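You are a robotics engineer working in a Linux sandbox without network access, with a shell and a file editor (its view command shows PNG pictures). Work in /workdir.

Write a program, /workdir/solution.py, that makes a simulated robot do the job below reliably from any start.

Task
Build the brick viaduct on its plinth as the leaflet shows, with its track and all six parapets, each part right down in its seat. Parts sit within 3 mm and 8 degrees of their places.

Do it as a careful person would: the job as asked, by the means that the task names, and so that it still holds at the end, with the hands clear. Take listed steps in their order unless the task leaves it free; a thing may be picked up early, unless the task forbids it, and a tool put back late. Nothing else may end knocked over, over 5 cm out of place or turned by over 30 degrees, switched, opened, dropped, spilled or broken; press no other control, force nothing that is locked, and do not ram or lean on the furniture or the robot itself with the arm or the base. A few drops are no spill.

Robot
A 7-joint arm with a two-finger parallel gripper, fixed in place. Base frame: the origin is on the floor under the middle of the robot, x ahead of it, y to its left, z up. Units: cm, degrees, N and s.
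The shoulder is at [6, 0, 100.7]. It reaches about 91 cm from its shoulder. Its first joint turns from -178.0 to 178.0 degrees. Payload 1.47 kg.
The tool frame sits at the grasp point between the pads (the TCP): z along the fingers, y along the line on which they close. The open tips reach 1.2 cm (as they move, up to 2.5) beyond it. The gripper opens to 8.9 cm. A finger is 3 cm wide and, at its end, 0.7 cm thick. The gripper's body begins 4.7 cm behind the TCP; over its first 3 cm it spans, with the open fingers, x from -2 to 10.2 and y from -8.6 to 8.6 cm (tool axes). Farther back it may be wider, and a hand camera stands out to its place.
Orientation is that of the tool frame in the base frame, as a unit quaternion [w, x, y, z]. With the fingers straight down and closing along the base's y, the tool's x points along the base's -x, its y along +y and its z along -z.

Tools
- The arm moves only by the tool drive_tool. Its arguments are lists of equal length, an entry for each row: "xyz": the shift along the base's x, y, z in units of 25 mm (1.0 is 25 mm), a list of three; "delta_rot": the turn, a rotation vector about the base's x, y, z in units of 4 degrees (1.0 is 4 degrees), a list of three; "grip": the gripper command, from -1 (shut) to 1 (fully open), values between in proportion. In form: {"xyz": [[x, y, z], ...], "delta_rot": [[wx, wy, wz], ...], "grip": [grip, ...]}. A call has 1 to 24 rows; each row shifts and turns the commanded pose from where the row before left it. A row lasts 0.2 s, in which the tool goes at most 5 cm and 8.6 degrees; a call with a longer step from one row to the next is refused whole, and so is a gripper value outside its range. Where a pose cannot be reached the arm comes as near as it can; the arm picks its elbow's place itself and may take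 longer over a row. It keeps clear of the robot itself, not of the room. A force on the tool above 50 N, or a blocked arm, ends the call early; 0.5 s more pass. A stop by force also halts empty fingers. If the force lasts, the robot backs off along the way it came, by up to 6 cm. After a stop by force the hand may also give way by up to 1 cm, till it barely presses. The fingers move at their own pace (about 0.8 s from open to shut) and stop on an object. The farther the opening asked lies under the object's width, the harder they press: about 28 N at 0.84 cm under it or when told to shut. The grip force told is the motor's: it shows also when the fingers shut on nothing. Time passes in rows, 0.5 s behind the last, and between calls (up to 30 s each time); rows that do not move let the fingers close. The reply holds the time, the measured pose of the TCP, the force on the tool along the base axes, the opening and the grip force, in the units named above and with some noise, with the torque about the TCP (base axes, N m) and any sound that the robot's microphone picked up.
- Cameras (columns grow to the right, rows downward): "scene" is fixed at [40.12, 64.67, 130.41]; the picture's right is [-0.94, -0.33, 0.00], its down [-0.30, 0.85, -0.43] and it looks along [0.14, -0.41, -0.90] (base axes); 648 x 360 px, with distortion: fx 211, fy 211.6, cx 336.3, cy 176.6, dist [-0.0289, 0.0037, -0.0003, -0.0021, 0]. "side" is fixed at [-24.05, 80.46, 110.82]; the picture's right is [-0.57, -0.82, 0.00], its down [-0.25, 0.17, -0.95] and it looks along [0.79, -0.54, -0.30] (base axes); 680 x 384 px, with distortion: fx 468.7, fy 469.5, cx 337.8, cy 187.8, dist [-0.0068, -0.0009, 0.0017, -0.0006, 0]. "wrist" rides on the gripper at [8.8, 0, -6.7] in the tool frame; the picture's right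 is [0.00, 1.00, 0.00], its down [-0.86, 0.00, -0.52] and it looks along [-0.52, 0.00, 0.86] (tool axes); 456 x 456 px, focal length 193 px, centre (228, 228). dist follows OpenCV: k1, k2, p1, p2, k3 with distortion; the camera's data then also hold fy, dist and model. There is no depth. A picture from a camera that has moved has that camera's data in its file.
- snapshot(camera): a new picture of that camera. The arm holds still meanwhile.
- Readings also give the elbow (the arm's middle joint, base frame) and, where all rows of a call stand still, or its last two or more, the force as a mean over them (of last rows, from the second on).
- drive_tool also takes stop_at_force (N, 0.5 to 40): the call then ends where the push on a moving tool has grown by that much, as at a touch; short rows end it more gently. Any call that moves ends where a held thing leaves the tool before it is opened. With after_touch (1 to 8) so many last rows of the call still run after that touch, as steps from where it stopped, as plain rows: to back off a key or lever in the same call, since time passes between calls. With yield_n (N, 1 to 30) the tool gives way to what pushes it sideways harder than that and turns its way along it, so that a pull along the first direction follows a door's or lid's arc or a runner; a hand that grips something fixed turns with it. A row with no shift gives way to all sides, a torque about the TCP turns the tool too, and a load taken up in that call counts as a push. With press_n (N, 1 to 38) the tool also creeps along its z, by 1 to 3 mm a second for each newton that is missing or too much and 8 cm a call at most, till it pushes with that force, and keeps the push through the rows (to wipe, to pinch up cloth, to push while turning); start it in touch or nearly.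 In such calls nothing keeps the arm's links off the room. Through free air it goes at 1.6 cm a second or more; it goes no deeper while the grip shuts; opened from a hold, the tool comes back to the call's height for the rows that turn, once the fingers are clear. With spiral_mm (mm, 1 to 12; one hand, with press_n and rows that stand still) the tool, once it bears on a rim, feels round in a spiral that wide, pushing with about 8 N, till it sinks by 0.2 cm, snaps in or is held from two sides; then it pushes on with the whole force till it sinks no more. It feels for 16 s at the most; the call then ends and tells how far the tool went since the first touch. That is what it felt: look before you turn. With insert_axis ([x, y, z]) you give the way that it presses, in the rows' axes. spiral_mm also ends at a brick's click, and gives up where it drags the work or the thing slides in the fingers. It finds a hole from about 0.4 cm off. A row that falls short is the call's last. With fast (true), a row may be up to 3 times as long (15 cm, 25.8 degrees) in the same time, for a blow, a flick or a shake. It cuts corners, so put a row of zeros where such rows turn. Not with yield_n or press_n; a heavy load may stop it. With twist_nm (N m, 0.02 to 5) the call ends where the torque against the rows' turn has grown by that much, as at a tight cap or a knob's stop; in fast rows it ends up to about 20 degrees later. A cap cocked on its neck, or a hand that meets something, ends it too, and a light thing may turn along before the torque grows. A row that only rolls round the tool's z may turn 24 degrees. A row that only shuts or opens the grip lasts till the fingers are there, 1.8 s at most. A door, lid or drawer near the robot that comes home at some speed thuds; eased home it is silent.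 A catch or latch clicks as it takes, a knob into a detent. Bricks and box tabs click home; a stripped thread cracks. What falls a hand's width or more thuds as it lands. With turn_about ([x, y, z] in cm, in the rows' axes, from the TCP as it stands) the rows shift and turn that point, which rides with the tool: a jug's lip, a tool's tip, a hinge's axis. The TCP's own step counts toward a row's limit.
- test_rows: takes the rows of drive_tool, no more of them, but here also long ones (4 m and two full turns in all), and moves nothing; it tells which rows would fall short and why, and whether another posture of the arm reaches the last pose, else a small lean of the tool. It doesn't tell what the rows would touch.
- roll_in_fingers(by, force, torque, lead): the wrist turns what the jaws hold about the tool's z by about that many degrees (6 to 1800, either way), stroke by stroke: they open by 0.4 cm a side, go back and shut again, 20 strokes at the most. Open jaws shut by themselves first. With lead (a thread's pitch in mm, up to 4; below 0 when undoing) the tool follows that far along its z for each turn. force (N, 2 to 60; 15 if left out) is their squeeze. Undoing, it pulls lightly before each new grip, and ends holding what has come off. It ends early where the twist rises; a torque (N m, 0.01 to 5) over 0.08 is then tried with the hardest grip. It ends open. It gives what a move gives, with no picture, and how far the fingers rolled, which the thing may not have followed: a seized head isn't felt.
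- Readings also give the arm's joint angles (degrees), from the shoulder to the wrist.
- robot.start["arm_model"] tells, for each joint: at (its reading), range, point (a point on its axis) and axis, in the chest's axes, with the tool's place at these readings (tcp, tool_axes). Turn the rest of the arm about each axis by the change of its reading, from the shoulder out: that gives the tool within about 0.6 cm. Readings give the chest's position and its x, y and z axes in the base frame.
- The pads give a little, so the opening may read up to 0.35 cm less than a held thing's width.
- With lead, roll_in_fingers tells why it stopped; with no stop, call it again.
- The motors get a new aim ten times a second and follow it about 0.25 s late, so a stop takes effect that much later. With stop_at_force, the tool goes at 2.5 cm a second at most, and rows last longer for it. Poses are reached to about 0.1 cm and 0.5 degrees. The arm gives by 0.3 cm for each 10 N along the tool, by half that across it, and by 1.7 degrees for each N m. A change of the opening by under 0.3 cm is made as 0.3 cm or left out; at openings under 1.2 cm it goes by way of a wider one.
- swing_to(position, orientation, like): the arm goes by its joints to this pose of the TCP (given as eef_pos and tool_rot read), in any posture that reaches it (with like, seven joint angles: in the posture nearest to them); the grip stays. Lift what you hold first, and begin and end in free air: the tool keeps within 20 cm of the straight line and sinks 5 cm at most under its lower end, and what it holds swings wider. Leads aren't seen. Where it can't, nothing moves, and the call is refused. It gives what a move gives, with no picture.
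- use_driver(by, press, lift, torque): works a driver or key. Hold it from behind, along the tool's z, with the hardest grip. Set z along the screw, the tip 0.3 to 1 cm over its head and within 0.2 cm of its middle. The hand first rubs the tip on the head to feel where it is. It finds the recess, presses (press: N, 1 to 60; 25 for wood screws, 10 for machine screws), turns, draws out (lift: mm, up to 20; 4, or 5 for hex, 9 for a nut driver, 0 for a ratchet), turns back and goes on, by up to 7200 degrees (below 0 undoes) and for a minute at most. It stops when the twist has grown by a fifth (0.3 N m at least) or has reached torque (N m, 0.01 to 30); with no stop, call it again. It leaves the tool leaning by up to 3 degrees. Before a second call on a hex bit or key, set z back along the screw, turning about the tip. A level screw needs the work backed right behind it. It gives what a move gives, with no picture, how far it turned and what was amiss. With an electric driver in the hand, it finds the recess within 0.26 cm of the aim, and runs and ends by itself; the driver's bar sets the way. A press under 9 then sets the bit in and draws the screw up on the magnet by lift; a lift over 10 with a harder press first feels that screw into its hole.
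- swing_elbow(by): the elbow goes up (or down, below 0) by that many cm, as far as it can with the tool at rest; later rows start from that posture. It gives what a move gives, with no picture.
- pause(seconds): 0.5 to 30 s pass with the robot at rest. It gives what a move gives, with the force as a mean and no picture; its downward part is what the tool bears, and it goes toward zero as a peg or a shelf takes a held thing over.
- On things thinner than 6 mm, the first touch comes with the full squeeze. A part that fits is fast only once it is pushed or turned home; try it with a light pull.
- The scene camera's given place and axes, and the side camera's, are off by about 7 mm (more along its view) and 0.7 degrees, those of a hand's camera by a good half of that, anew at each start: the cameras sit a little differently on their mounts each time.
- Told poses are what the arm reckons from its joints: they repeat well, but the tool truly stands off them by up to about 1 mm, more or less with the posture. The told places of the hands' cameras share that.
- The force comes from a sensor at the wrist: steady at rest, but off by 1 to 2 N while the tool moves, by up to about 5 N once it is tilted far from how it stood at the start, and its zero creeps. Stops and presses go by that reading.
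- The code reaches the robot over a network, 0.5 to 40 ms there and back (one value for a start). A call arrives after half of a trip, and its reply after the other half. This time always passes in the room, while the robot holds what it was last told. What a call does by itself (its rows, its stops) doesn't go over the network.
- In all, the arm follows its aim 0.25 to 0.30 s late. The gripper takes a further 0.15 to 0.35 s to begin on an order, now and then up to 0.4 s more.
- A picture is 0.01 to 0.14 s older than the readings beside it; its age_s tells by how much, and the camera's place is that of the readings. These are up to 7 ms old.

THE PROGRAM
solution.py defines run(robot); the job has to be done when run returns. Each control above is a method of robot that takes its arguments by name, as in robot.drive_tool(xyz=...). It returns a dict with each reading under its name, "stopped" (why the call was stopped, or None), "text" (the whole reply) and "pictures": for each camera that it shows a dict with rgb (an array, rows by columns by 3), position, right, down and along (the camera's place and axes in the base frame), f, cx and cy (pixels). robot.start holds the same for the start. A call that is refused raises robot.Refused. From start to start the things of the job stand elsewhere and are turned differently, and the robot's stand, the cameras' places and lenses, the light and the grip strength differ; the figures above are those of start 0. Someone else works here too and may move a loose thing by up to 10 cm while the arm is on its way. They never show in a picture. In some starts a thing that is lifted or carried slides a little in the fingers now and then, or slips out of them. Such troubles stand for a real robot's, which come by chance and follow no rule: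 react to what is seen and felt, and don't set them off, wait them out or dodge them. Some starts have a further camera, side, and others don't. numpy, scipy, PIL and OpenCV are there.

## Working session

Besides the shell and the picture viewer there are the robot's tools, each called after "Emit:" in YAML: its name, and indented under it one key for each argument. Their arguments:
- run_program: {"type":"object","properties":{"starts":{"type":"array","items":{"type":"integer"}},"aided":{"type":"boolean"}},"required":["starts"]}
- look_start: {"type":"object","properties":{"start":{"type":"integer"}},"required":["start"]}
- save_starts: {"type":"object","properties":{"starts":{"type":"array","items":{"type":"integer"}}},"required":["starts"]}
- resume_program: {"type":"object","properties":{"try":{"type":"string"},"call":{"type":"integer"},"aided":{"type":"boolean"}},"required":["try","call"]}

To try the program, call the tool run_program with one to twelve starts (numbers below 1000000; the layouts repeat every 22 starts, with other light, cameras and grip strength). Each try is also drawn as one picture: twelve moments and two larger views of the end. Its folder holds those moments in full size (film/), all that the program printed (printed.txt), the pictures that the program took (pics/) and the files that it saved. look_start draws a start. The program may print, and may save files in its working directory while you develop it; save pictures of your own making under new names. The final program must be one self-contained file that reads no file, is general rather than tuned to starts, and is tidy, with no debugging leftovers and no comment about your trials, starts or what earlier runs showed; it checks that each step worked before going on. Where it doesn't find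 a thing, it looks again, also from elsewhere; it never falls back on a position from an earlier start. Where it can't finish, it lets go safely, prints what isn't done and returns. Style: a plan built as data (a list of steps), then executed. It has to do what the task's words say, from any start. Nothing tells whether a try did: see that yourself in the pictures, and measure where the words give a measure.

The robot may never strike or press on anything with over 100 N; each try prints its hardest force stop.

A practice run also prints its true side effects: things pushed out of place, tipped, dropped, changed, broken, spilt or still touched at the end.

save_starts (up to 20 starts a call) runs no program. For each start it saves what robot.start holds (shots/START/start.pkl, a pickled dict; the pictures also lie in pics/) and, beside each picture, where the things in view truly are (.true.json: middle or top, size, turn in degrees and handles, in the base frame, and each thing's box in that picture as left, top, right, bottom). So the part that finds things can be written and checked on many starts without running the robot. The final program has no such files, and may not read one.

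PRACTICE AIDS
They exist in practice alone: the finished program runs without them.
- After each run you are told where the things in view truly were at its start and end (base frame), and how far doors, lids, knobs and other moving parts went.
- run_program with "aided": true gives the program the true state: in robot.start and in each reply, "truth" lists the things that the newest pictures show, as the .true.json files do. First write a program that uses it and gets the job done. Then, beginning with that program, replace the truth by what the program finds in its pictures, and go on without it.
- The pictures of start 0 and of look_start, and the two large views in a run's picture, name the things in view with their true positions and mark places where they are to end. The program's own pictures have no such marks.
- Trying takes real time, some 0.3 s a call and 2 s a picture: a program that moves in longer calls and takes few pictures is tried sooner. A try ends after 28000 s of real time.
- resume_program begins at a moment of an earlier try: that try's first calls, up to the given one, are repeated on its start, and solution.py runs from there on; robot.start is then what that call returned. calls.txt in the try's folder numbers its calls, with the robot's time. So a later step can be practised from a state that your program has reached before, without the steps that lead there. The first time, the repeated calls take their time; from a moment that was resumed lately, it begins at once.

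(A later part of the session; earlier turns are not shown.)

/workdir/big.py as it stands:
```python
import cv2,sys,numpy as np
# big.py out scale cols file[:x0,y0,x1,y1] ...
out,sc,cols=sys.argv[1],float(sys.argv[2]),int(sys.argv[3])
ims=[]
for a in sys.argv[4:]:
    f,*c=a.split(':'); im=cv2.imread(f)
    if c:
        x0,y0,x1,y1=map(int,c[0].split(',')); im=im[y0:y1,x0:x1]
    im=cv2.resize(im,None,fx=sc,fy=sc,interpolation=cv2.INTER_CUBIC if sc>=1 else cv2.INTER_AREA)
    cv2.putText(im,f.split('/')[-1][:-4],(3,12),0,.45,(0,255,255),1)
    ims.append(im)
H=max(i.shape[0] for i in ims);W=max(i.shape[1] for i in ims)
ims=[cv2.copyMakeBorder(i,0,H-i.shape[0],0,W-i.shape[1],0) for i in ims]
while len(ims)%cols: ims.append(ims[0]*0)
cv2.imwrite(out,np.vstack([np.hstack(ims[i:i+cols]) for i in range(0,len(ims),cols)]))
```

View /workdir/v/a.png

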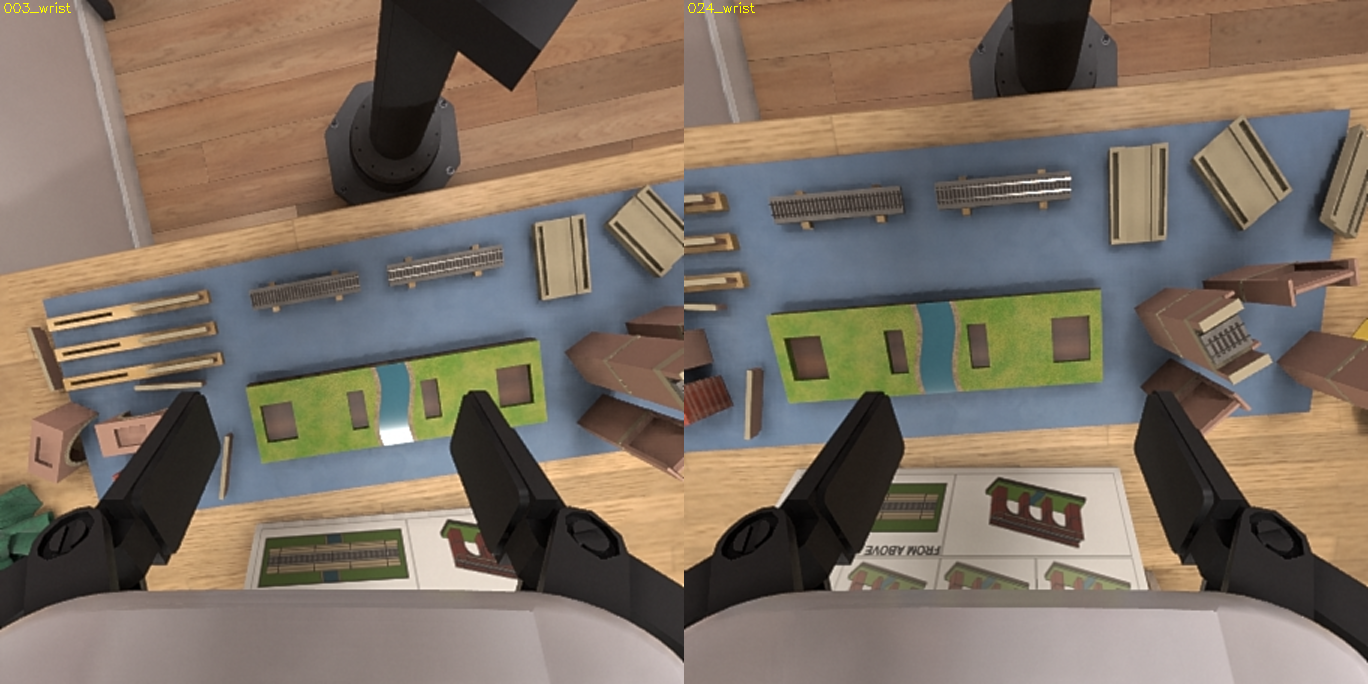

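```bash
cd /workdir; cat > kin.py <<'E'
import numpy as np
from scipy.spatial.transform import Rotation as Rot
CAM_P=np.array([8.74,0,-6.7]); CAM_R=np.array([[0,1,0],[-.8557,0,-.5174],[-.5174,0,.8557]]).T
def quat(R):
    q=Rot.from_matrix(R).as_quat(); return [q[3],q[0],q[1],q[2]]
def mat(q): return Rot.from_quat([q[1],q[2],q[3],q[0]]).as_matrix()
def rod(w):
    t=np.sqrt(w@w)
    if t<1e-12: return np.eye(3)
    x,y,z=w/t; K=np.array([[0,-z,y],[z,0,-x],[-y,x,0]])
    return np.eye(3)+np.sin(t)*K+(1-np.cos(t))*K@K
def look(target,along,downhint,dist):
    a=np.array(along,float); a/=np.linalg.norm(a)
    d=np.array(downhint,float); d-=a*(d@a); d/=np.linalg.norm(d)
    Rc=np.column_stack([np.cross(d,a),d,a])
    R=Rc@CAM_R.T
    return np.array(target)-a*dist-R@CAM_P,R
class Arm:
    def __init__(s,st):
        m=st['arm_model']; s.at=np.array(m['at']); s.rng=np.array(m['range'])
        c=np.array(st['chest position'])
        s.pt=np.array(m['point'])+c; s.ax=np.array(m['axis']); s.tcp=np.array(m['tcp'])+c; s.R=np.array(m['tool_axes']).T
    def fk(s,q):
        R=np.eye(3);t=np.zeros(3);P=[];A=[]
        for i in range(7):
            P.append(R@s.pt[i]+t);A.append(R@s.ax[i])
            Ri=rod(s.ax[i]*np.radians(q[i]-s.at[i])); t=R@(s.pt[i]-Ri@s.pt[i])+t; R=R@Ri
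        return R@s.tcp+t,R@s.R,np.array(P),np.array(A)
    def ik(s,p,R,q0,it=80):
        q=np.array(q0,float)
        for k in range(it):
            pp,RR,P,A=s.fk(q)
            e=np.r_[p-pp,Rot.from_matrix(R@RR.T).as_rotvec()*30]
            if np.abs(e).max()<.02: return q,True
            J=np.vstack([np.cross(A,pp-P).T,A.T*30])
            d=np.degrees(J.T@np.linalg.solve(J@J.T+4*np.eye(6),e)); d*=min(1,15/np.abs(d).max())
            q=np.clip(q+d,s.rng[:,0]+3,s.rng[:,1]-3)
        return q,False
    def best(s,p,R):
        az=np.degrees(np.arctan2(p[1],p[0]-6));out=[]
        for j7 in (0,-120,120,-170,170):
            q,ok=s.ik(p,R,[az,10,0,90,0,80,j7])
            if ok: out.append((abs(q[2])+abs(q[4])+.1*abs(q[6]),q))
        return min(out,key=lambda a:a[0])[1] if out else None
E
cat > solution.py <<'E'
import sys; sys.path.insert(0,'/workdir')
from kin import *
def run(robot):
    st=robot.start; arm=Arm(st)
    u=np.array([0,-1.,0]); v=np.array([1.,0,0]); z=np.array([0,0,1.])
    o=np.array([39,0.5,75.2])
    def go(p,R):
        q=arm.best(p,R)
        if q is None: print('no ik',p); return
        try: cur=robot.swing_to(position=list(p),orientation=quat(R),like=list(q))
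        except robot.Refused as e: print('REF',p,e); return
        print(p.round(1),q.round(0),cur['eef_pos'],cur['joint angles'],cur['stopped'],cur['t'])
        r=robot.snapshot(camera='wrist')
    go(*look(o+v*33+z*12,v*.8-z*.6,-z,30))
    go(*look(o+v*33+z*12,v*.8-z*.6,-z,22))
    go(*look(o+v*33+z*12-u*7,v*.8-z*.6,-z,15))
    go(*look(o+v*33+z*12+u*7,v*.8-z*.6,-z,15))
    go(*look(o+v*28+z*5+u*7,v*.6-z*.8,-z,16))
    go(*look(o+v*28+z*5-u*7,v*.6-z*.8,-z,16))
    go(*look(o+v*13,-z,-v,25))
    go(*look(o+v*13+u*10,-z,-v,18))
    go(*look(o+v*3+u*30,-z,-v,18))
    go(*look(o+v*0+u*8,-z,-v,16))
E
python3 - <<'E'
import pickle
from kin import *
a=Arm(pickle.load(open('/workdir/shots/14/start.pkl','rb')))
u=np.array([0,-1.,0]); v=np.array([1.,0,0]); z=np.array([0,0,1.])
o=np.array([39,0.5,75.2])
for L in [look(o+v*33+z*12,v*.8-z*.6,-z,30),look(o+v*33+z*12-u*7,v*.8-z*.6,-z,15),look(o+v*13,-z,-v,25),look(o+v*28+z*5-u*7,v*.6-z*.8,-z,16)]:
    print(L[0],L[1][:,2],a.best(*L))
E
python3 big.py v/a.png 2 1 shots/14/pics/000_scene.png shots/14/pics/000_side.png
```

```text
[53.79687  0.5     95.83705] [ 0.995   0.     -0.0995] [ -2.48462494  24.0343272    3.9127727  159.28137496   1.25658422
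 -87.58830896  -1.52467182]
[65.79687  7.5     86.83705] [ 0.995   0.     -0.0995] [ 14.79254132  50.01543138  -2.6578091  127.19128397  12.97291731
 -81.07798995   1.35897979]
[47.987762  0.5      89.944734] [ 0.5174  0.     -0.8557] [ -0.16657873 -17.30571364   0.79011155 161.24932166  -1.17675332
   4.90158076   1.80840838]
[60.3433692  7.5       82.3884444] [ 0.92734  0.      -0.37412] [ 18.1147016   41.66200809  -3.84367358 141.17569999  13.97712635
 -70.06960982   3.3952875 ]
```

View /workdir/v/a.png

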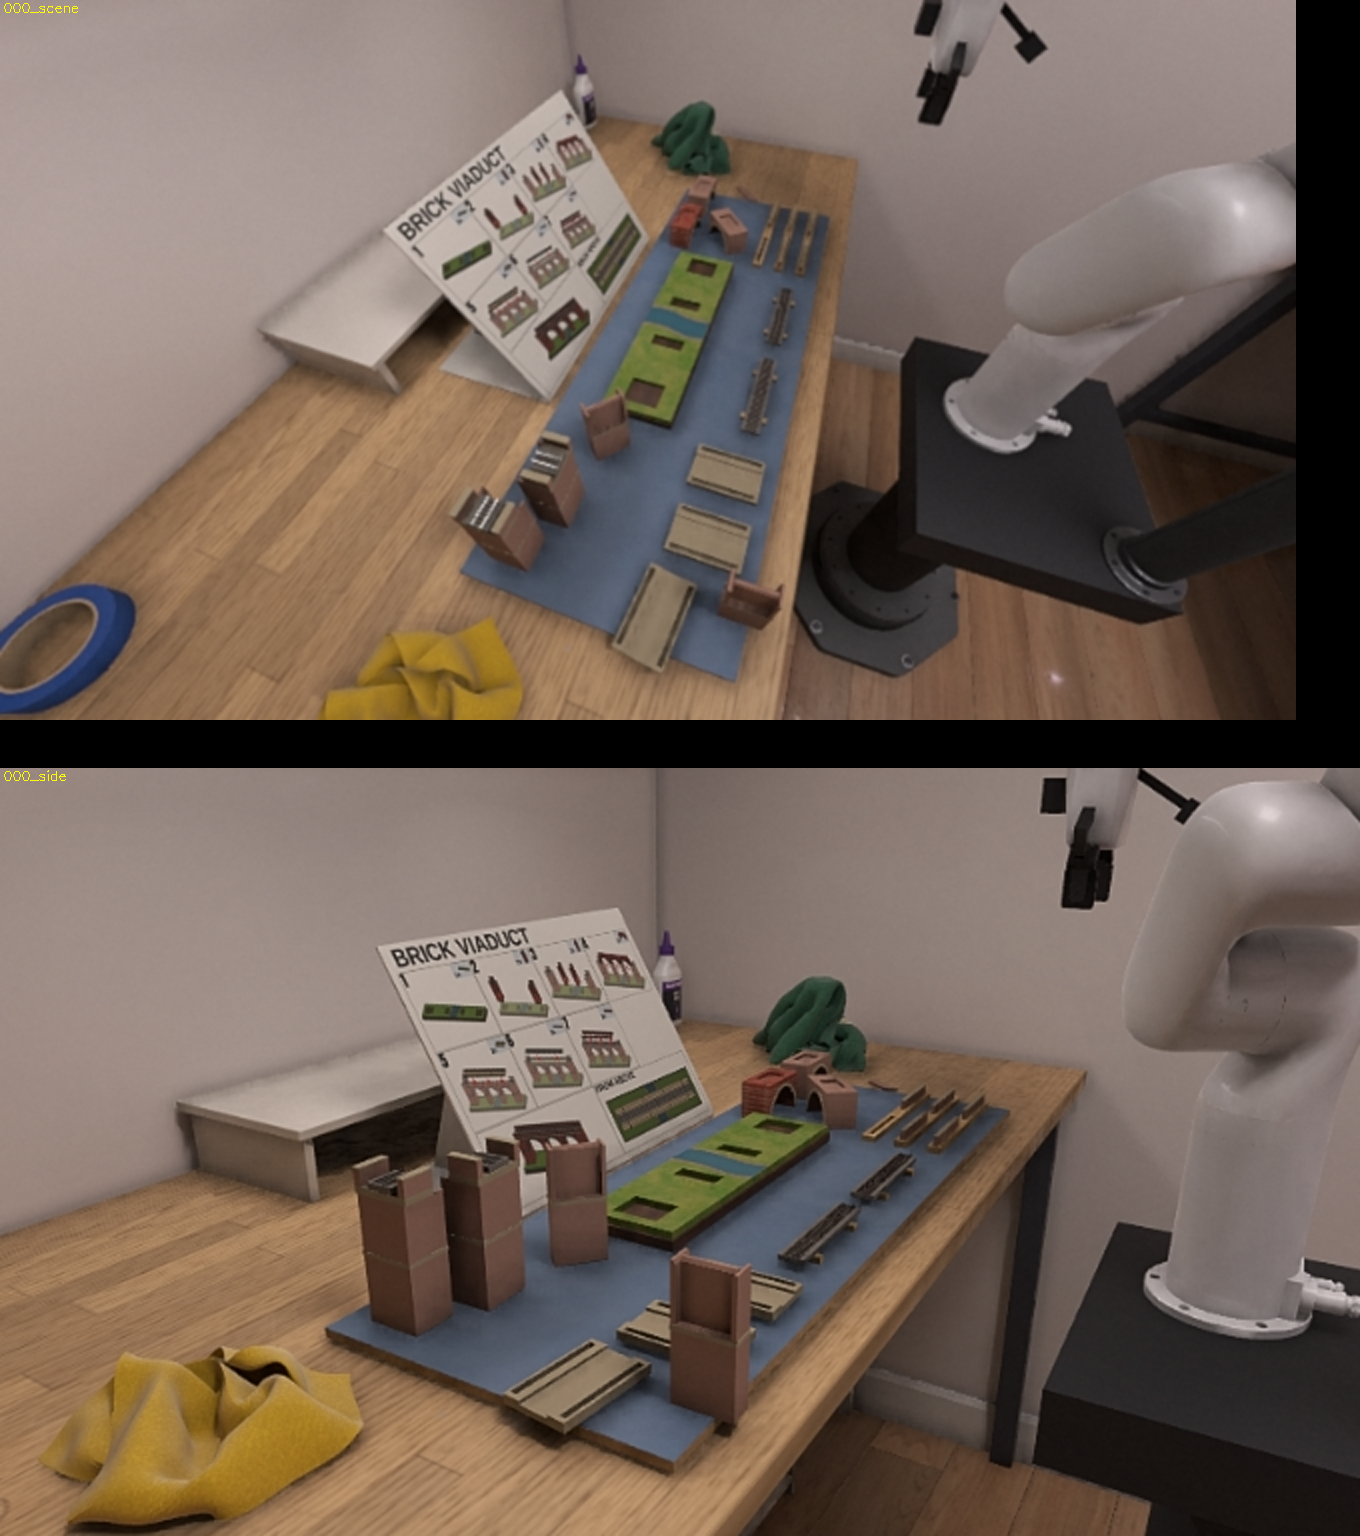

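```bash
cd /workdir; cat > solution.py <<'E'
import sys; sys.path.insert(0,'/workdir')
from kin import *
def run(robot):
    st=robot.start; arm=Arm(st)
    u=np.array([0,-1.,0]); v=np.array([1.,0,0]); z=np.array([0,0,1.])
    o=np.array([39,0.5,75.2])
    def go(p,R):
        q=arm.best(p,R)
        if q is None: print('no ik',p); return
        try: cur=robot.swing_to(position=list(p),orientation=quat(R),like=list(q))
        except robot.Refused as e: print('REF',p,e); return
        print(p.round(1),q.round(0),cur['eef_pos'],cur['joint angles'],cur['stopped'],cur['t'])
        r=robot.snapshot(camera='wrist')
    A=v*.65-z*.76
    go(*look(o+v*13,-z,-v,35))
    go(*look(o+v*38+z*10,A,-z,28))
    go(*look(o+v*38+z*10-u*7,A,-z,19))
    go(*look(o+v*38+z*10+u*7,A,-z,19))
    go(*look(o+v*31+z*3+u*7,A,-z,19))
    go(*look(o+v*31+z*3-u*7,A,-z,19))
    go(*look(o+v*13,-z,-v,25))
    go(*look(o+v*10+u*10,-z,-v,18))
    go(*look(o+v*1+u*30,-z,-v,18))
    go(*look(o+v*0+u*8,-z,-v,16))
    go(*look(o+v*10,-z,-v,35))
    go(*look(o+v*14-u*30,-z,-v,30))
    go(*look(o+v*14+u*30,-z,-v,22))
E
```

```text
(no output)
```

Emit:
run_program:
  starts: [14]

```text
start 14: the program ran to its end; ended at 32 s after 26 calls; force stops 0; side effects: none; picture: runs/005_start14/film.png
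truly, at the start (base frame, cm): viaduct abutment middle [61.0, 39.0, 81.6], turned -90.0 degrees; viaduct pier middle [35.0, 37.3, 80.6], turned 92.0 degrees; viaduct track middle [39.0, 9.0, 76.3], turned -90.0 degrees; viaduct abutment middle [58.6, 32.8, 81.6], turned 2.0 degrees; viaduct pier middle [56.1, 23.5, 80.6], turned -41.0 degrees; viaduct track middle [39.0, -8.0, 76.3], turned -90.0 degrees; viaduct arch middle [61.0, -25.0, 77.6], turned -90.0 degrees; deck slab middle [43.5, 40.5, 75.8], turned 84.0 degrees; parapet wall middle [37.5, -25.1, 76.4], turned -90.0 degrees; parapet wall middle [37.5, -36.9, 76.4], turned -90.0 degrees; viaduct arch middle [61.0, -36.5, 77.6], turned -90.0 degrees; deck slab middle [40.5, 31.0, 75.8], turned 0.0 degrees; parapet wall middle [41.5, -25.1, 76.4], turned -90.0 degrees; parapet wall middle [41.5, -36.9, 76.4], turned -90.0 degrees; viaduct arch middle [52.8, -26.0, 77.6], turned 130.0 degrees; deck slab middle [40.5, 22.5, 75.8], turned 0.0 degrees
truly, at the end (base frame, cm): viaduct abutment middle [61.0, 39.0, 81.6], turned -90.0 degrees; viaduct pier middle [35.0, 37.3, 80.6], turned 92.0 degrees; viaduct track middle [39.0, 9.0, 76.3], turned -90.0 degrees; viaduct abutment middle [58.6, 32.8, 81.6], turned 2.0 degrees; viaduct pier middle [56.1, 23.5, 80.6], turned -41.0 degrees; viaduct track middle [39.0, -8.0, 76.3], turned -90.0 degrees; viaduct arch middle [61.0, -25.0, 77.6], turned -90.0 degrees; deck slab middle [43.5, 40.5, 75.8], turned 84.0 degrees; parapet wall middle [37.5, -25.1, 76.4], turned -90.0 degrees; parapet wall middle [37.5, -36.9, 76.4], turned -90.0 degrees; viaduct arch middle [61.0, -36.5, 77.6], turned -90.0 degrees; deck slab middle [40.5, 31.0, 75.8], turned 0.0 degrees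; parapet wall middle [41.5, -25.1, 76.4], turned -90.0 degrees; parapet wall middle [41.5, -36.9, 76.4], turned -90.0 degrees; viaduct arch middle [52.8, -26.0, 77.6], turned 130.0 degrees; deck slab middle [40.5, 22.5, 75.8], turned 0.0 degrees
[48.   0.5 99.9] [  0. -31.   0. 153.  -1.  27.   1.] [47.95, 0.51, 99.96] [0.7, -31.0, 0.1, 152.8, -1.3, 26.8, 1.8] None 3.2
[62.4  0.5 96.1] [ -2.  17.   3. 147.   2. -55.  -2.] [62.45, 0.5, 96.11] [-1.4, 16.5, 2.9, 146.7, 2.2, -54.8, -1.7] None 5.6
[68.3  7.5 89.2] [ 34.  39. -26. 131.   9. -56.  15.] [68.25, 7.43, 89.25] [33.5, 39.3, -25.5, 130.7, 8.6, -56.2, 14.5] None 7.1
[68.3 -6.5 89.2] [-30.  38.  23. 131.  -8. -57. -13.] [68.27, -6.49, 89.3] [-28.9, 37.9, 21.7, 131.0, -7.8, -56.5, -11.6] None 9.2
[61.3 -6.5 82.2] [-15.  46.   2. 138. -12. -75.  -3.] [61.31, -6.5, 82.25] [-14.7, 45.6, 2.6, 138.1, -12.1, -74.8, -2.4] None 10.4
[61.3  7.5 82.2] [ 18.  46.  -5. 138.  14. -74.   4.] [61.26, 7.49, 82.22] [18.1, 45.7, -4.2, 137.9, 14.1, -74.4, 3.9] None 11.8
[48.   0.5 89.9] [ -0. -17.   1. 161.  -1.   5.   2.] [47.92, 0.52, 89.97] [-2.0, -17.6, 3.5, 161.3, 3.1, 5.1, -1.3] None 14.2
[45.  -9.5 82.9] [ 55. -14. -66. 164.  29. -11. -44.] [45.02, -9.55, 82.92] [51.8, -13.0, -68.5, 165.7, 9.7, -10.9, -29.5] None 16.3
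[ 36.  -29.5  82.9] [ -45.   -1.   -4.  149.   66.   25. -109.] [35.99, -29.54, 82.98] [-38.0, -1.2, -11.3, 148.8, 66.1, 25.4, -108.9] None 18.9
[35.  -7.5 80.9] [  -5.  -17.    1.  168.  122.    3. -125.] [34.93, -7.48, 80.98] [-6.5, -17.5, 2.8, 167.6, 124.0, 2.9, -126.9] None 20.8
[45.   0.5 99.9] [  1. -38.   0. 157.  -1.  30.   1.] [45.0, 0.53, 99.99] [0.4, -38.3, 0.5, 157.2, -0.4, 29.8, 1.0] None 24.0
[49.  30.5 94.9] [ 37.  -1.   3. 130. -38.  32.  69.] [49.02, 30.42, 94.94] [32.9, -0.9, 6.8, 129.7, -38.3, 32.0, 69.3] None 27.0
[ 49.  -29.5  86.9] [-37.   7.   0. 133.  54.  22. -84.] [49.02, -29.41, 86.9] [-35.5, 7.4, -1.1, 132.9, 53.6, 22.7, -83.9] None 31.6
```

```bash
cd /workdir; P=runs/005_start14/pics; ls $P | grep png | tr '\n' ' '; python3 big.py v/a.png 1.7 2 $P/004_wrist.png:0,0,456,390 $P/006_wrist.png:0,0,456,390 $P/008_wrist.png:0,0,456,390 $P/010_wrist.png:0,0,456,390
```

```text
000_scene.png 000_side.png 000_wrist.png 002_wrist.png 005_wrist.png 007_wrist.png 009_wrist.png 011_wrist.png 014_wrist.png 016_wrist.png 018_wrist.png 021_wrist.png 023_wrist.png 026_wrist.png 028_wrist.png 031_wrist.png [ WARN:0@0.007] global loadsave.cpp:275 findDecoder imread_('runs/005_start14/pics/004_wrist.png'): can't open/read file: check file path/integrity
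Traceback (most recent call last):
  File "/workdir/big.py", line 8, in <module>
    x0,y0,x1,y1=map(int,c[0].split(',')); im=im[y0:y1,x0:x1]
                                             ~~^^^^^^^^^^^^^
TypeError: 'NoneType' object is not subscriptable
```

View /workdir/v/a.png

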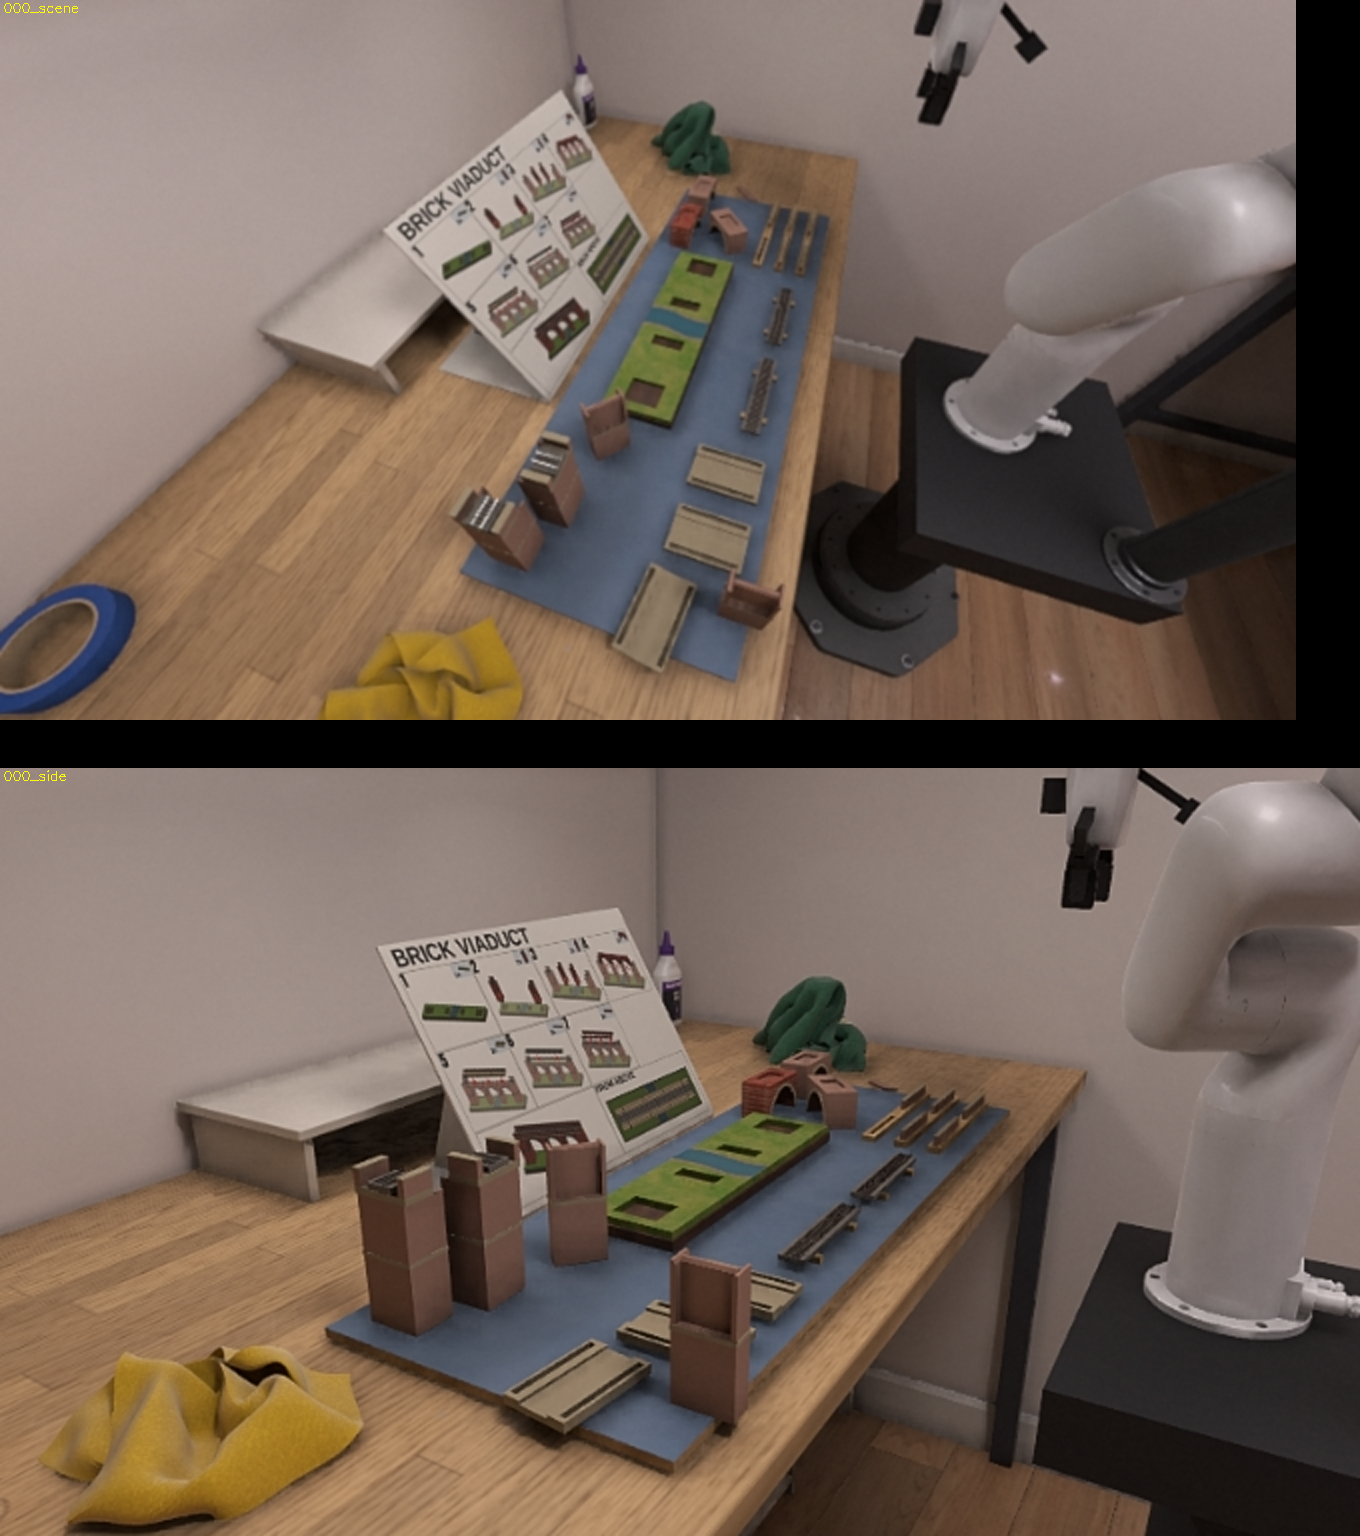

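```bash
cd /workdir; P=runs/005_start14/pics; python3 big.py v/a.png 1.7 2 $P/007_wrist.png:0,0,456,340 $P/009_wrist.png:0,0,456,340 $P/014_wrist.png:0,0,456,340 $P/011_wrist.png:0,0,456,340
```

```text
(no output)
```

View /workdir/v/a.png

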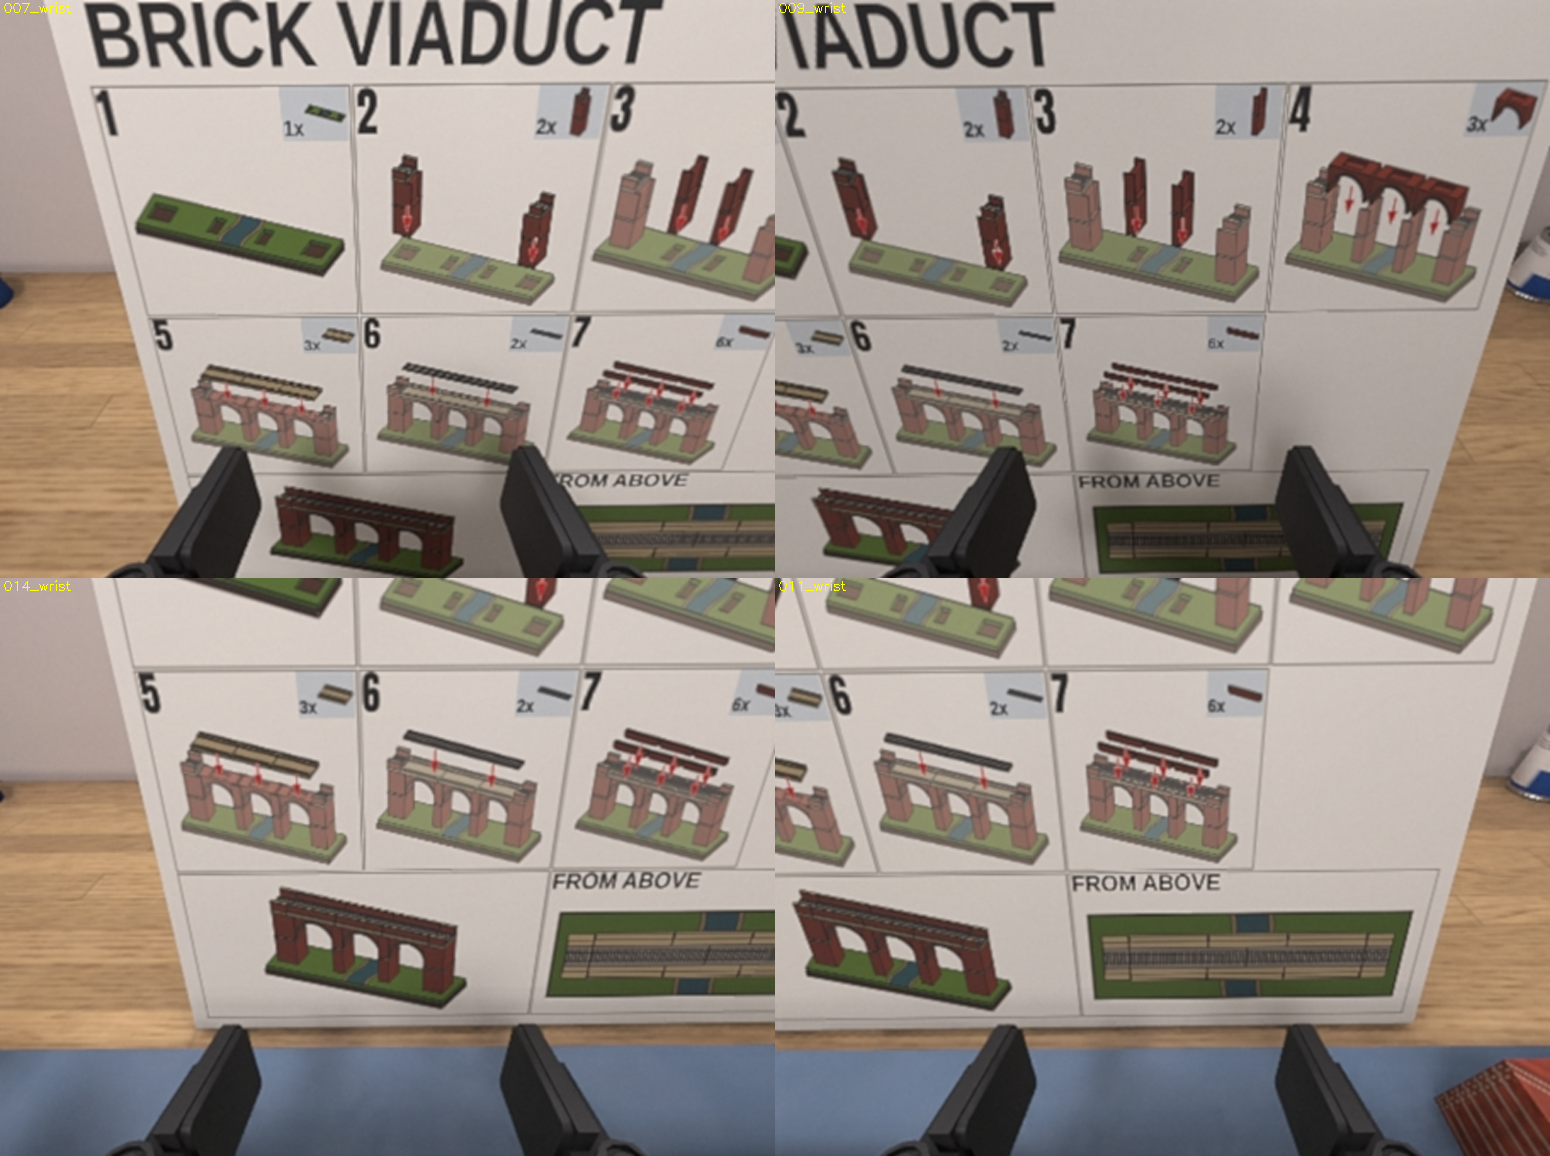

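```bash
cd /workdir; P=runs/005_start14/pics; python3 big.py v/a.png 1.7 2 $P/018_wrist.png:0,0,456,380 $P/021_wrist.png:0,0,456,380 $P/028_wrist.png:0,0,456,380 $P/031_wrist.png:0,0,456,380
```

```text
(no output)
```

View /workdir/v/a.png

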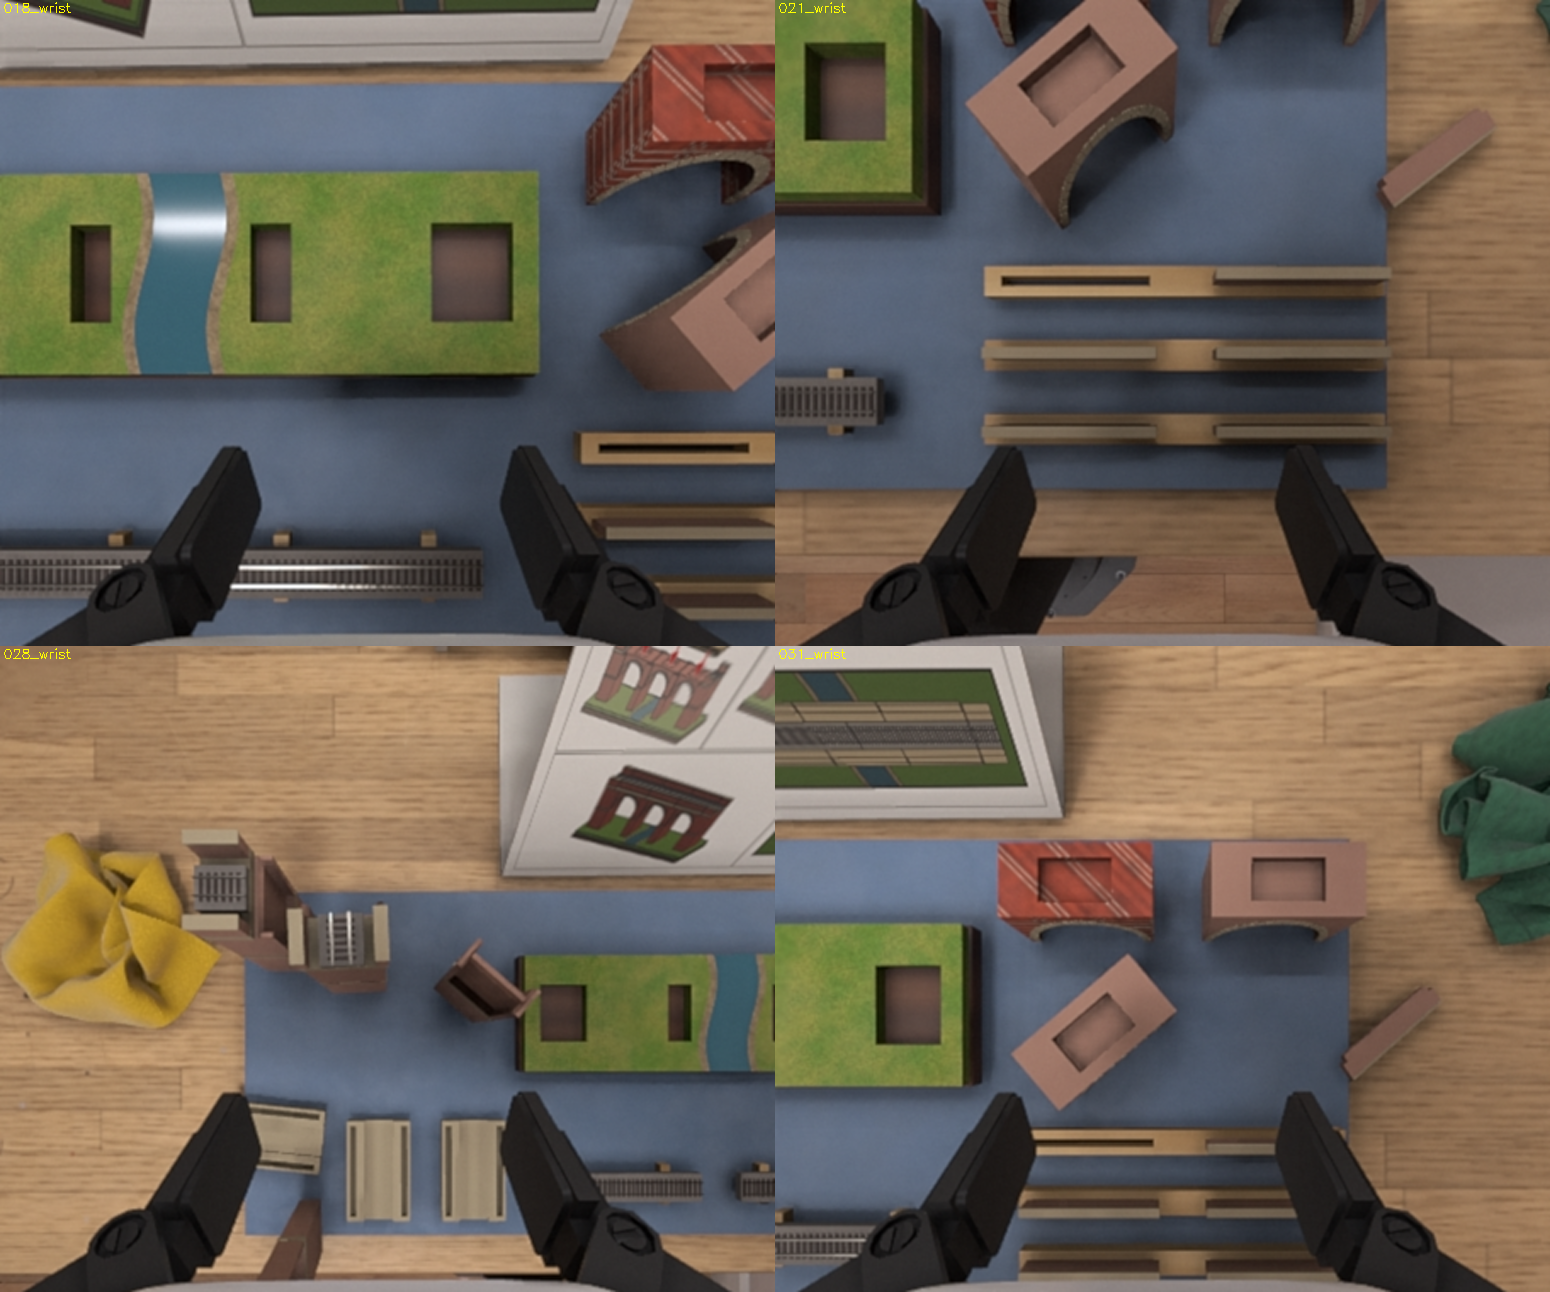

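```bash
cd /workdir; cat > solution.py <<'E'
import sys,pickle; sys.path.insert(0,'/workdir')
from kin import *
import time
def pose(tcp,camaz,tilt=0):
    # camaz: horizontal direction of tool x; tilt>0 raises the camera side
    a=np.radians(camaz); x=np.array([np.cos(a),np.sin(a),0]); z=np.array([0,0,-1.]); y=np.cross(z,x)
    R=np.column_stack([x,y,z])@rod(np.array([0,np.radians(tilt),0]))
    return np.array(tcp,float),R
def campose(cam,camaz,tilt=0):
    p,R=pose([0,0,0],camaz,tilt); return np.array(cam)-R@CAM_P,R
def run(robot):
    st=robot.start; arm=Arm(st); log=[]
    cur=[st]
    def line(p):
        p0=np.array(cur[0]['eef_pos']); n=int(max(1,np.ceil(np.linalg.norm(p-p0)/4.5)))
        cur[0]=robot.drive_tool(xyz=[list((p-p0)/n/2.5)]*n,delta_rot=[[0,0,0]]*n,grip=[1]*n)
    def go(name,p,R,cams=('wrist',),hz=98):
        c=np.array(cur[0]['eef_pos'])
        if c[2]<hz-1: line(np.r_[c[:2],hz])
        h=np.r_[p[:2],max(hz,p[2])]
        q=arm.best(h,R)
        if q is None or arm.best(p,R) is None: print(name,'no ik',p); return
        t=time.time(); q0=np.array(cur[0]['joint angles']); t0=cur[0]['t']
        try: cur[0]=robot.swing_to(position=list(h),orientation=quat(R),like=list(q))
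        except robot.Refused as e: print(name,'REF',p,e); return
        dt=cur[0]['t']-t0;t=time.time()-t
        if h[2]>p[2]: line(p)
        print(name,p.round(1),q.round(0),cur[0]['eef_pos'],cur[0]['joint angles'],cur[0]['stopped'],'dq',np.abs(q-q0).max().round(),round(dt,1),round(t,1))
        for c in cams:
            r=robot.snapshot(camera=c); log.append((name,c,r['pictures'][c],{k:v for k,v in cur[0].items() if k!='pictures'}))
    go('cal',*campose([55,0,100],0,31))
    go('cal',*campose([52,10,97],90,0))
    go('cal',*campose([52,-10,97],-90,0))
    go('cal',*campose([44,8,95],140,10))
    go('cal',*campose([44,-8,95],-140,10))
    go('cal',*campose([52,-5,92],-90,31))
    go('cal',*campose([56,0,93],0,0))
    go('track',*campose([39,-3,87],-90,0))
    go('track',*campose([39,-17,87],-90,0))
    go('track',*campose([48,-8,86],0,0))
    go('track',*campose([47,-8,82],0,-25))
    go('deck',*campose([40.5,12,86],-90,0))
    go('deck',*campose([40.5,11,81.5],-90,-25))
    go('deck',*campose([40.5,21,87],-90,25))
    go('arch',*campose([52,-27,92],-90,31))
    go('arch',*campose([46,-33,88],-140,0))
    go('arch',*campose([47,-25,88],180-45,0))
    go('para',*campose([53,-46,87],-45,25))
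    go('para',*campose([49,-38,86],0,0))
    go('para',*campose([40,-47,86],-90,0))
    go('para',*campose([40,-48,82],-90,-25))
    go('para',*campose([43,-27,87],-90,25))
    go('pier',*campose([56,23,99],-90,25))
    go('pier',*campose([50,13,92],-125,0))
    go('pier',*campose([46,35,94],0,0))
    go('abut',*campose([60,36,101],0,31))
    go('abut',*campose([61,29,100],-90,0))
    go('abut',*campose([61,47,100],90,0))
    go('abut',*campose([50,36,100],160,0))
    for az in (0,45,90,-45,-90,135):
        go('hand',*pose([42,30,104],az,0),cams=('scene','side'))
    pickle.dump(log,open('log.pkl','wb'))
E
```

```text
(no output)
```

Emit:
run_program:
  starts: [14]

```text
start 14: the program ran to its end; ended at 181 s after 134 calls; force stops 0; side effects: none; picture: runs/006_start14/film.png
truly, at the start (base frame, cm): viaduct abutment middle [61.0, 39.0, 81.6], turned -90.0 degrees; viaduct pier middle [35.0, 37.3, 80.6], turned 92.0 degrees; viaduct track middle [39.0, 9.0, 76.3], turned -90.0 degrees; viaduct abutment middle [58.6, 32.8, 81.6], turned 2.0 degrees; viaduct pier middle [56.1, 23.5, 80.6], turned -41.0 degrees; viaduct track middle [39.0, -8.0, 76.3], turned -90.0 degrees; viaduct arch middle [61.0, -25.0, 77.6], turned -90.0 degrees; deck slab middle [43.5, 40.5, 75.8], turned 84.0 degrees; parapet wall middle [37.5, -25.1, 76.4], turned -90.0 degrees; parapet wall middle [37.5, -36.9, 76.4], turned -90.0 degrees; viaduct arch middle [61.0, -36.5, 77.6], turned -90.0 degrees; deck slab middle [40.5, 31.0, 75.8], turned 0.0 degrees; parapet wall middle [41.5, -25.1, 76.4], turned -90.0 degrees; parapet wall middle [41.5, -36.9, 76.4], turned -90.0 degrees; viaduct arch middle [52.8, -26.0, 77.6], turned 130.0 degrees; deck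 slab middle [40.5, 22.5, 75.8], turned 0.0 degrees
truly, at the end (base frame, cm): viaduct abutment middle [61.0, 39.0, 81.6], turned -90.0 degrees; viaduct pier middle [35.0, 37.3, 80.6], turned 92.0 degrees; viaduct track middle [39.0, 9.0, 76.3], turned -90.0 degrees; viaduct abutment middle [58.6, 32.8, 81.6], turned 2.0 degrees; viaduct pier middle [56.1, 23.5, 80.6], turned -41.0 degrees; viaduct track middle [39.0, -8.0, 76.3], turned -90.0 degrees; viaduct arch middle [61.0, -25.0, 77.6], turned -90.0 degrees; deck slab middle [43.5, 40.5, 75.8], turned 84.0 degrees; parapet wall middle [37.5, -25.1, 76.4], turned -90.0 degrees; parapet wall middle [37.5, -36.9, 76.4], turned -90.0 degrees; viaduct arch middle [61.0, -36.5, 77.6], turned -90.0 degrees; deck slab middle [40.5, 31.0, 75.8], turned 0.0 degrees; parapet wall middle [41.5, -25.1, 76.4], turned -90.0 degrees; parapet wall middle [41.5, -36.9, 76.4], turned -90.0 degrees; viaduct arch middle [52.8, -26.0, 77.6], turned 130.0 degrees; deck slab middle [40.4, 22.7, 75.8], turned 1.0 degrees
[ 40.3 -38.   79.3] [-51.   8.   3. 106.  -0.  67. -48.] [40.22, -38.08, 79.33] [-47.2, 22.5, -1.0, 118.5, 0.6, 39.1, -48.5] None dq 49.0 1.8 1.2
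para [ 40.  -38.3  79.3] [-46.   8.  -2. 106.   0.  67.  41.] [40.01, -38.28, 79.32] [-44.5, 22.5, -4.0, 118.6, 2.7, 39.0, 39.7] None dq 90.0 2.7 1.7
para [ 40.  -37.2  79.6] [-59.  23.   5.  84.  12.  93.  35.] [40.0, -37.35, 79.72] [-55.6, 34.5, 2.0, 97.2, 14.4, 69.5, 28.8] None dq 27.0 2.1 1.1
para [ 43.  -21.9  77.2] [-26. -14.   5. 134. -28.  54.  84.] [43.17, -21.89, 77.69] [-27.5, 11.8, 2.3, 140.8, -56.2, 28.3, 115.6] None dq 51.0 1.8 1.2
pier [56.  28.1 89.2] [ 37.  34.   0.  69. -20.  93. 129.] [56.02, 28.19, 89.19] [37.2, 36.3, 0.2, 78.6, -20.0, 81.4, 133.2] None dq 66.0 2.9 1.6
pier [55.  20.2 85.3] [ 21.  11.   2. 101.  -0.  68. 148.] [55.03, 20.12, 85.44] [21.1, 18.8, 1.2, 112.2, -0.3, 48.9, 147.5] None dq 33.0 1.4 1.0
pier [37.3 35.  87.3] [ 50.  -0.  -2. 115.   0.  65.  48.] [37.26, 35.07, 87.3] [38.7, 7.0, 9.9, 125.1, -1.9, 48.0, 49.9] None dq 99.0 2.7 1.5
abut [56.  36.  90.8] [ 45.  13.  -5. 108. -30.  39.  61.] [55.85, 35.99, 90.71] [44.3, 18.5, -5.2, 112.0, -36.8, 30.4, 69.0] None dq 30.0 2.2 1.1
abut [61.  37.7 93.3] [ 35.  45.  -0.  50.   0.  85. 124.] [61.14, 37.76, 93.35] [35.5, 43.7, -1.9, 59.4, 1.3, 76.7, 123.7] None dq 63.0 2.1 1.9
abut [61.  38.3 93.3] [ 32.  46.   6.  48.  -4.  86. -53.] [60.98, 38.27, 93.28] [31.3, 44.8, 6.3, 57.9, -4.5, 77.6, -53.3] None dq 177.0 4.3 2.5
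abut [58.2 33.  93.3] [  32.   30.    1.   75.   -0.   76. -128.] [58.21, 32.97, 93.27] [32.3, 30.5, -0.1, 81.0, -0.1, 68.4, -127.4] None dq 74.0 2.3 1.9
hand [ 42.  30. 104.] [ 41.  -2.  -2. 107.  -0.  75.  40.] [41.99, 30.0, 103.99] [43.5, -2.1, -3.6, 107.4, -0.2, 74.7, 40.2] None dq 168.0 4.1 2.7
hand [ 42.  30. 104.] [ 40.  -2.   0. 107.   0.  75.  -5.] [42.03, 30.02, 104.03] [43.3, -2.1, -3.4, 107.2, -0.2, 74.8, -5.1] None dq 45.0 1.7 1.2
hand [ 42.  30. 104.] [ 38.  -2.   2. 107.   0.  75. -50.] [42.03, 30.01, 104.03] [43.2, -2.1, -3.3, 107.3, -0.1, 74.7, -50.0] None dq 45.0 1.7 1.2
hand [ 42.  30. 104.] [ 38.  -2.   1. 107.   0.  75.  85.] [42.05, 30.0, 104.01] [38.9, -2.0, 0.9, 107.1, 0.0, 74.9, 84.7] None dq 135.0 3.5 2.4
hand [ 42.  30. 104.] [ 40.  -2.  -0. 107.  -0.  75. 130.] [42.04, 30.0, 104.0] [37.5, -2.0, 2.2, 107.1, 0.0, 74.9, 129.7] None dq 45.0 1.8 1.2
hand [ 42.  30. 104.] [ 41.  -2.  -1. 107.  -0.  75. -95.] [42.01, 30.0, 104.05] [37.6, -2.2, 2.1, 107.4, 0.2, 74.6, -95.4] None dq 225.0 5.2 2.9
```

```bash
cd /workdir; python3 - <<'E'
import pickle,cv2,numpy as np,os
L=pickle.load(open('runs/006_start14/log.pkl','rb'))
os.makedirs('m',exist_ok=True)
for i,(n,c,p,r) in enumerate(L):
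    cv2.imwrite(f'm/{i:02d}{n}{c[:2]}.png',p['rgb'][...,::-1])
print(os.listdir('m'))
from kin import *
A=[]
for n,c,p,r in L:
    if c=='wrist':
        R=mat(r['tool_rot']); Rc=np.column_stack([p['right'],p['down'],p['along']])
        A.append(np.r_[R.T@(p['position']-r['eef_pos']),(R.T@Rc).ravel()])
print(np.mean(A,0).round(4),np.std(A,0).round(4))
E
python3 big.py v/a.png 1.6 3 $(for f in m/*handsc.png; do echo $f:330,0,648,260; done) $(for f in m/*handsi.png; do echo $f:130,0,448,200; done)
```

```text
['10trackwr.png', '03calwr.png', '38handsi.png', '26abutwr.png', '27abutwr.png', '36handsi.png', '17parawr.png', '31handsc.png', '01calwr.png', '11deckwr.png', '25abutwr.png', '02calwr.png', '23pierwr.png', '18parawr.png', '08trackwr.png', '29handsc.png', '12deckwr.png', '35handsc.png', '32handsi.png', '28abutwr.png', '19parawr.png', '22pierwr.png', '24pierwr.png', '21parawr.png', '16archwr.png', '13deckwr.png', '39handsc.png', '30handsi.png', '15archwr.png', '06calwr.png', '05calwr.png', '09trackwr.png', '34handsi.png', '20parawr.png', '04calwr.png', '14archwr.png', '37handsc.png', '33handsc.png', '00calwr.png', '40handsi.png', '07trackwr.png']
[ 8.6963e+00  2.0700e-02 -6.7962e+00 -5.0000e-04 -8.5590e-01 -5.1720e-01
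  1.0000e+00 -5.0000e-04 -1.0000e-04 -2.0000e-04 -5.1720e-01  8.5590e-01] [0.0694 0.0638 0.0268 0.0009 0.0005 0.0008 0.     0.0008 0.0008 0.0007
 0.0008 0.0005]
```

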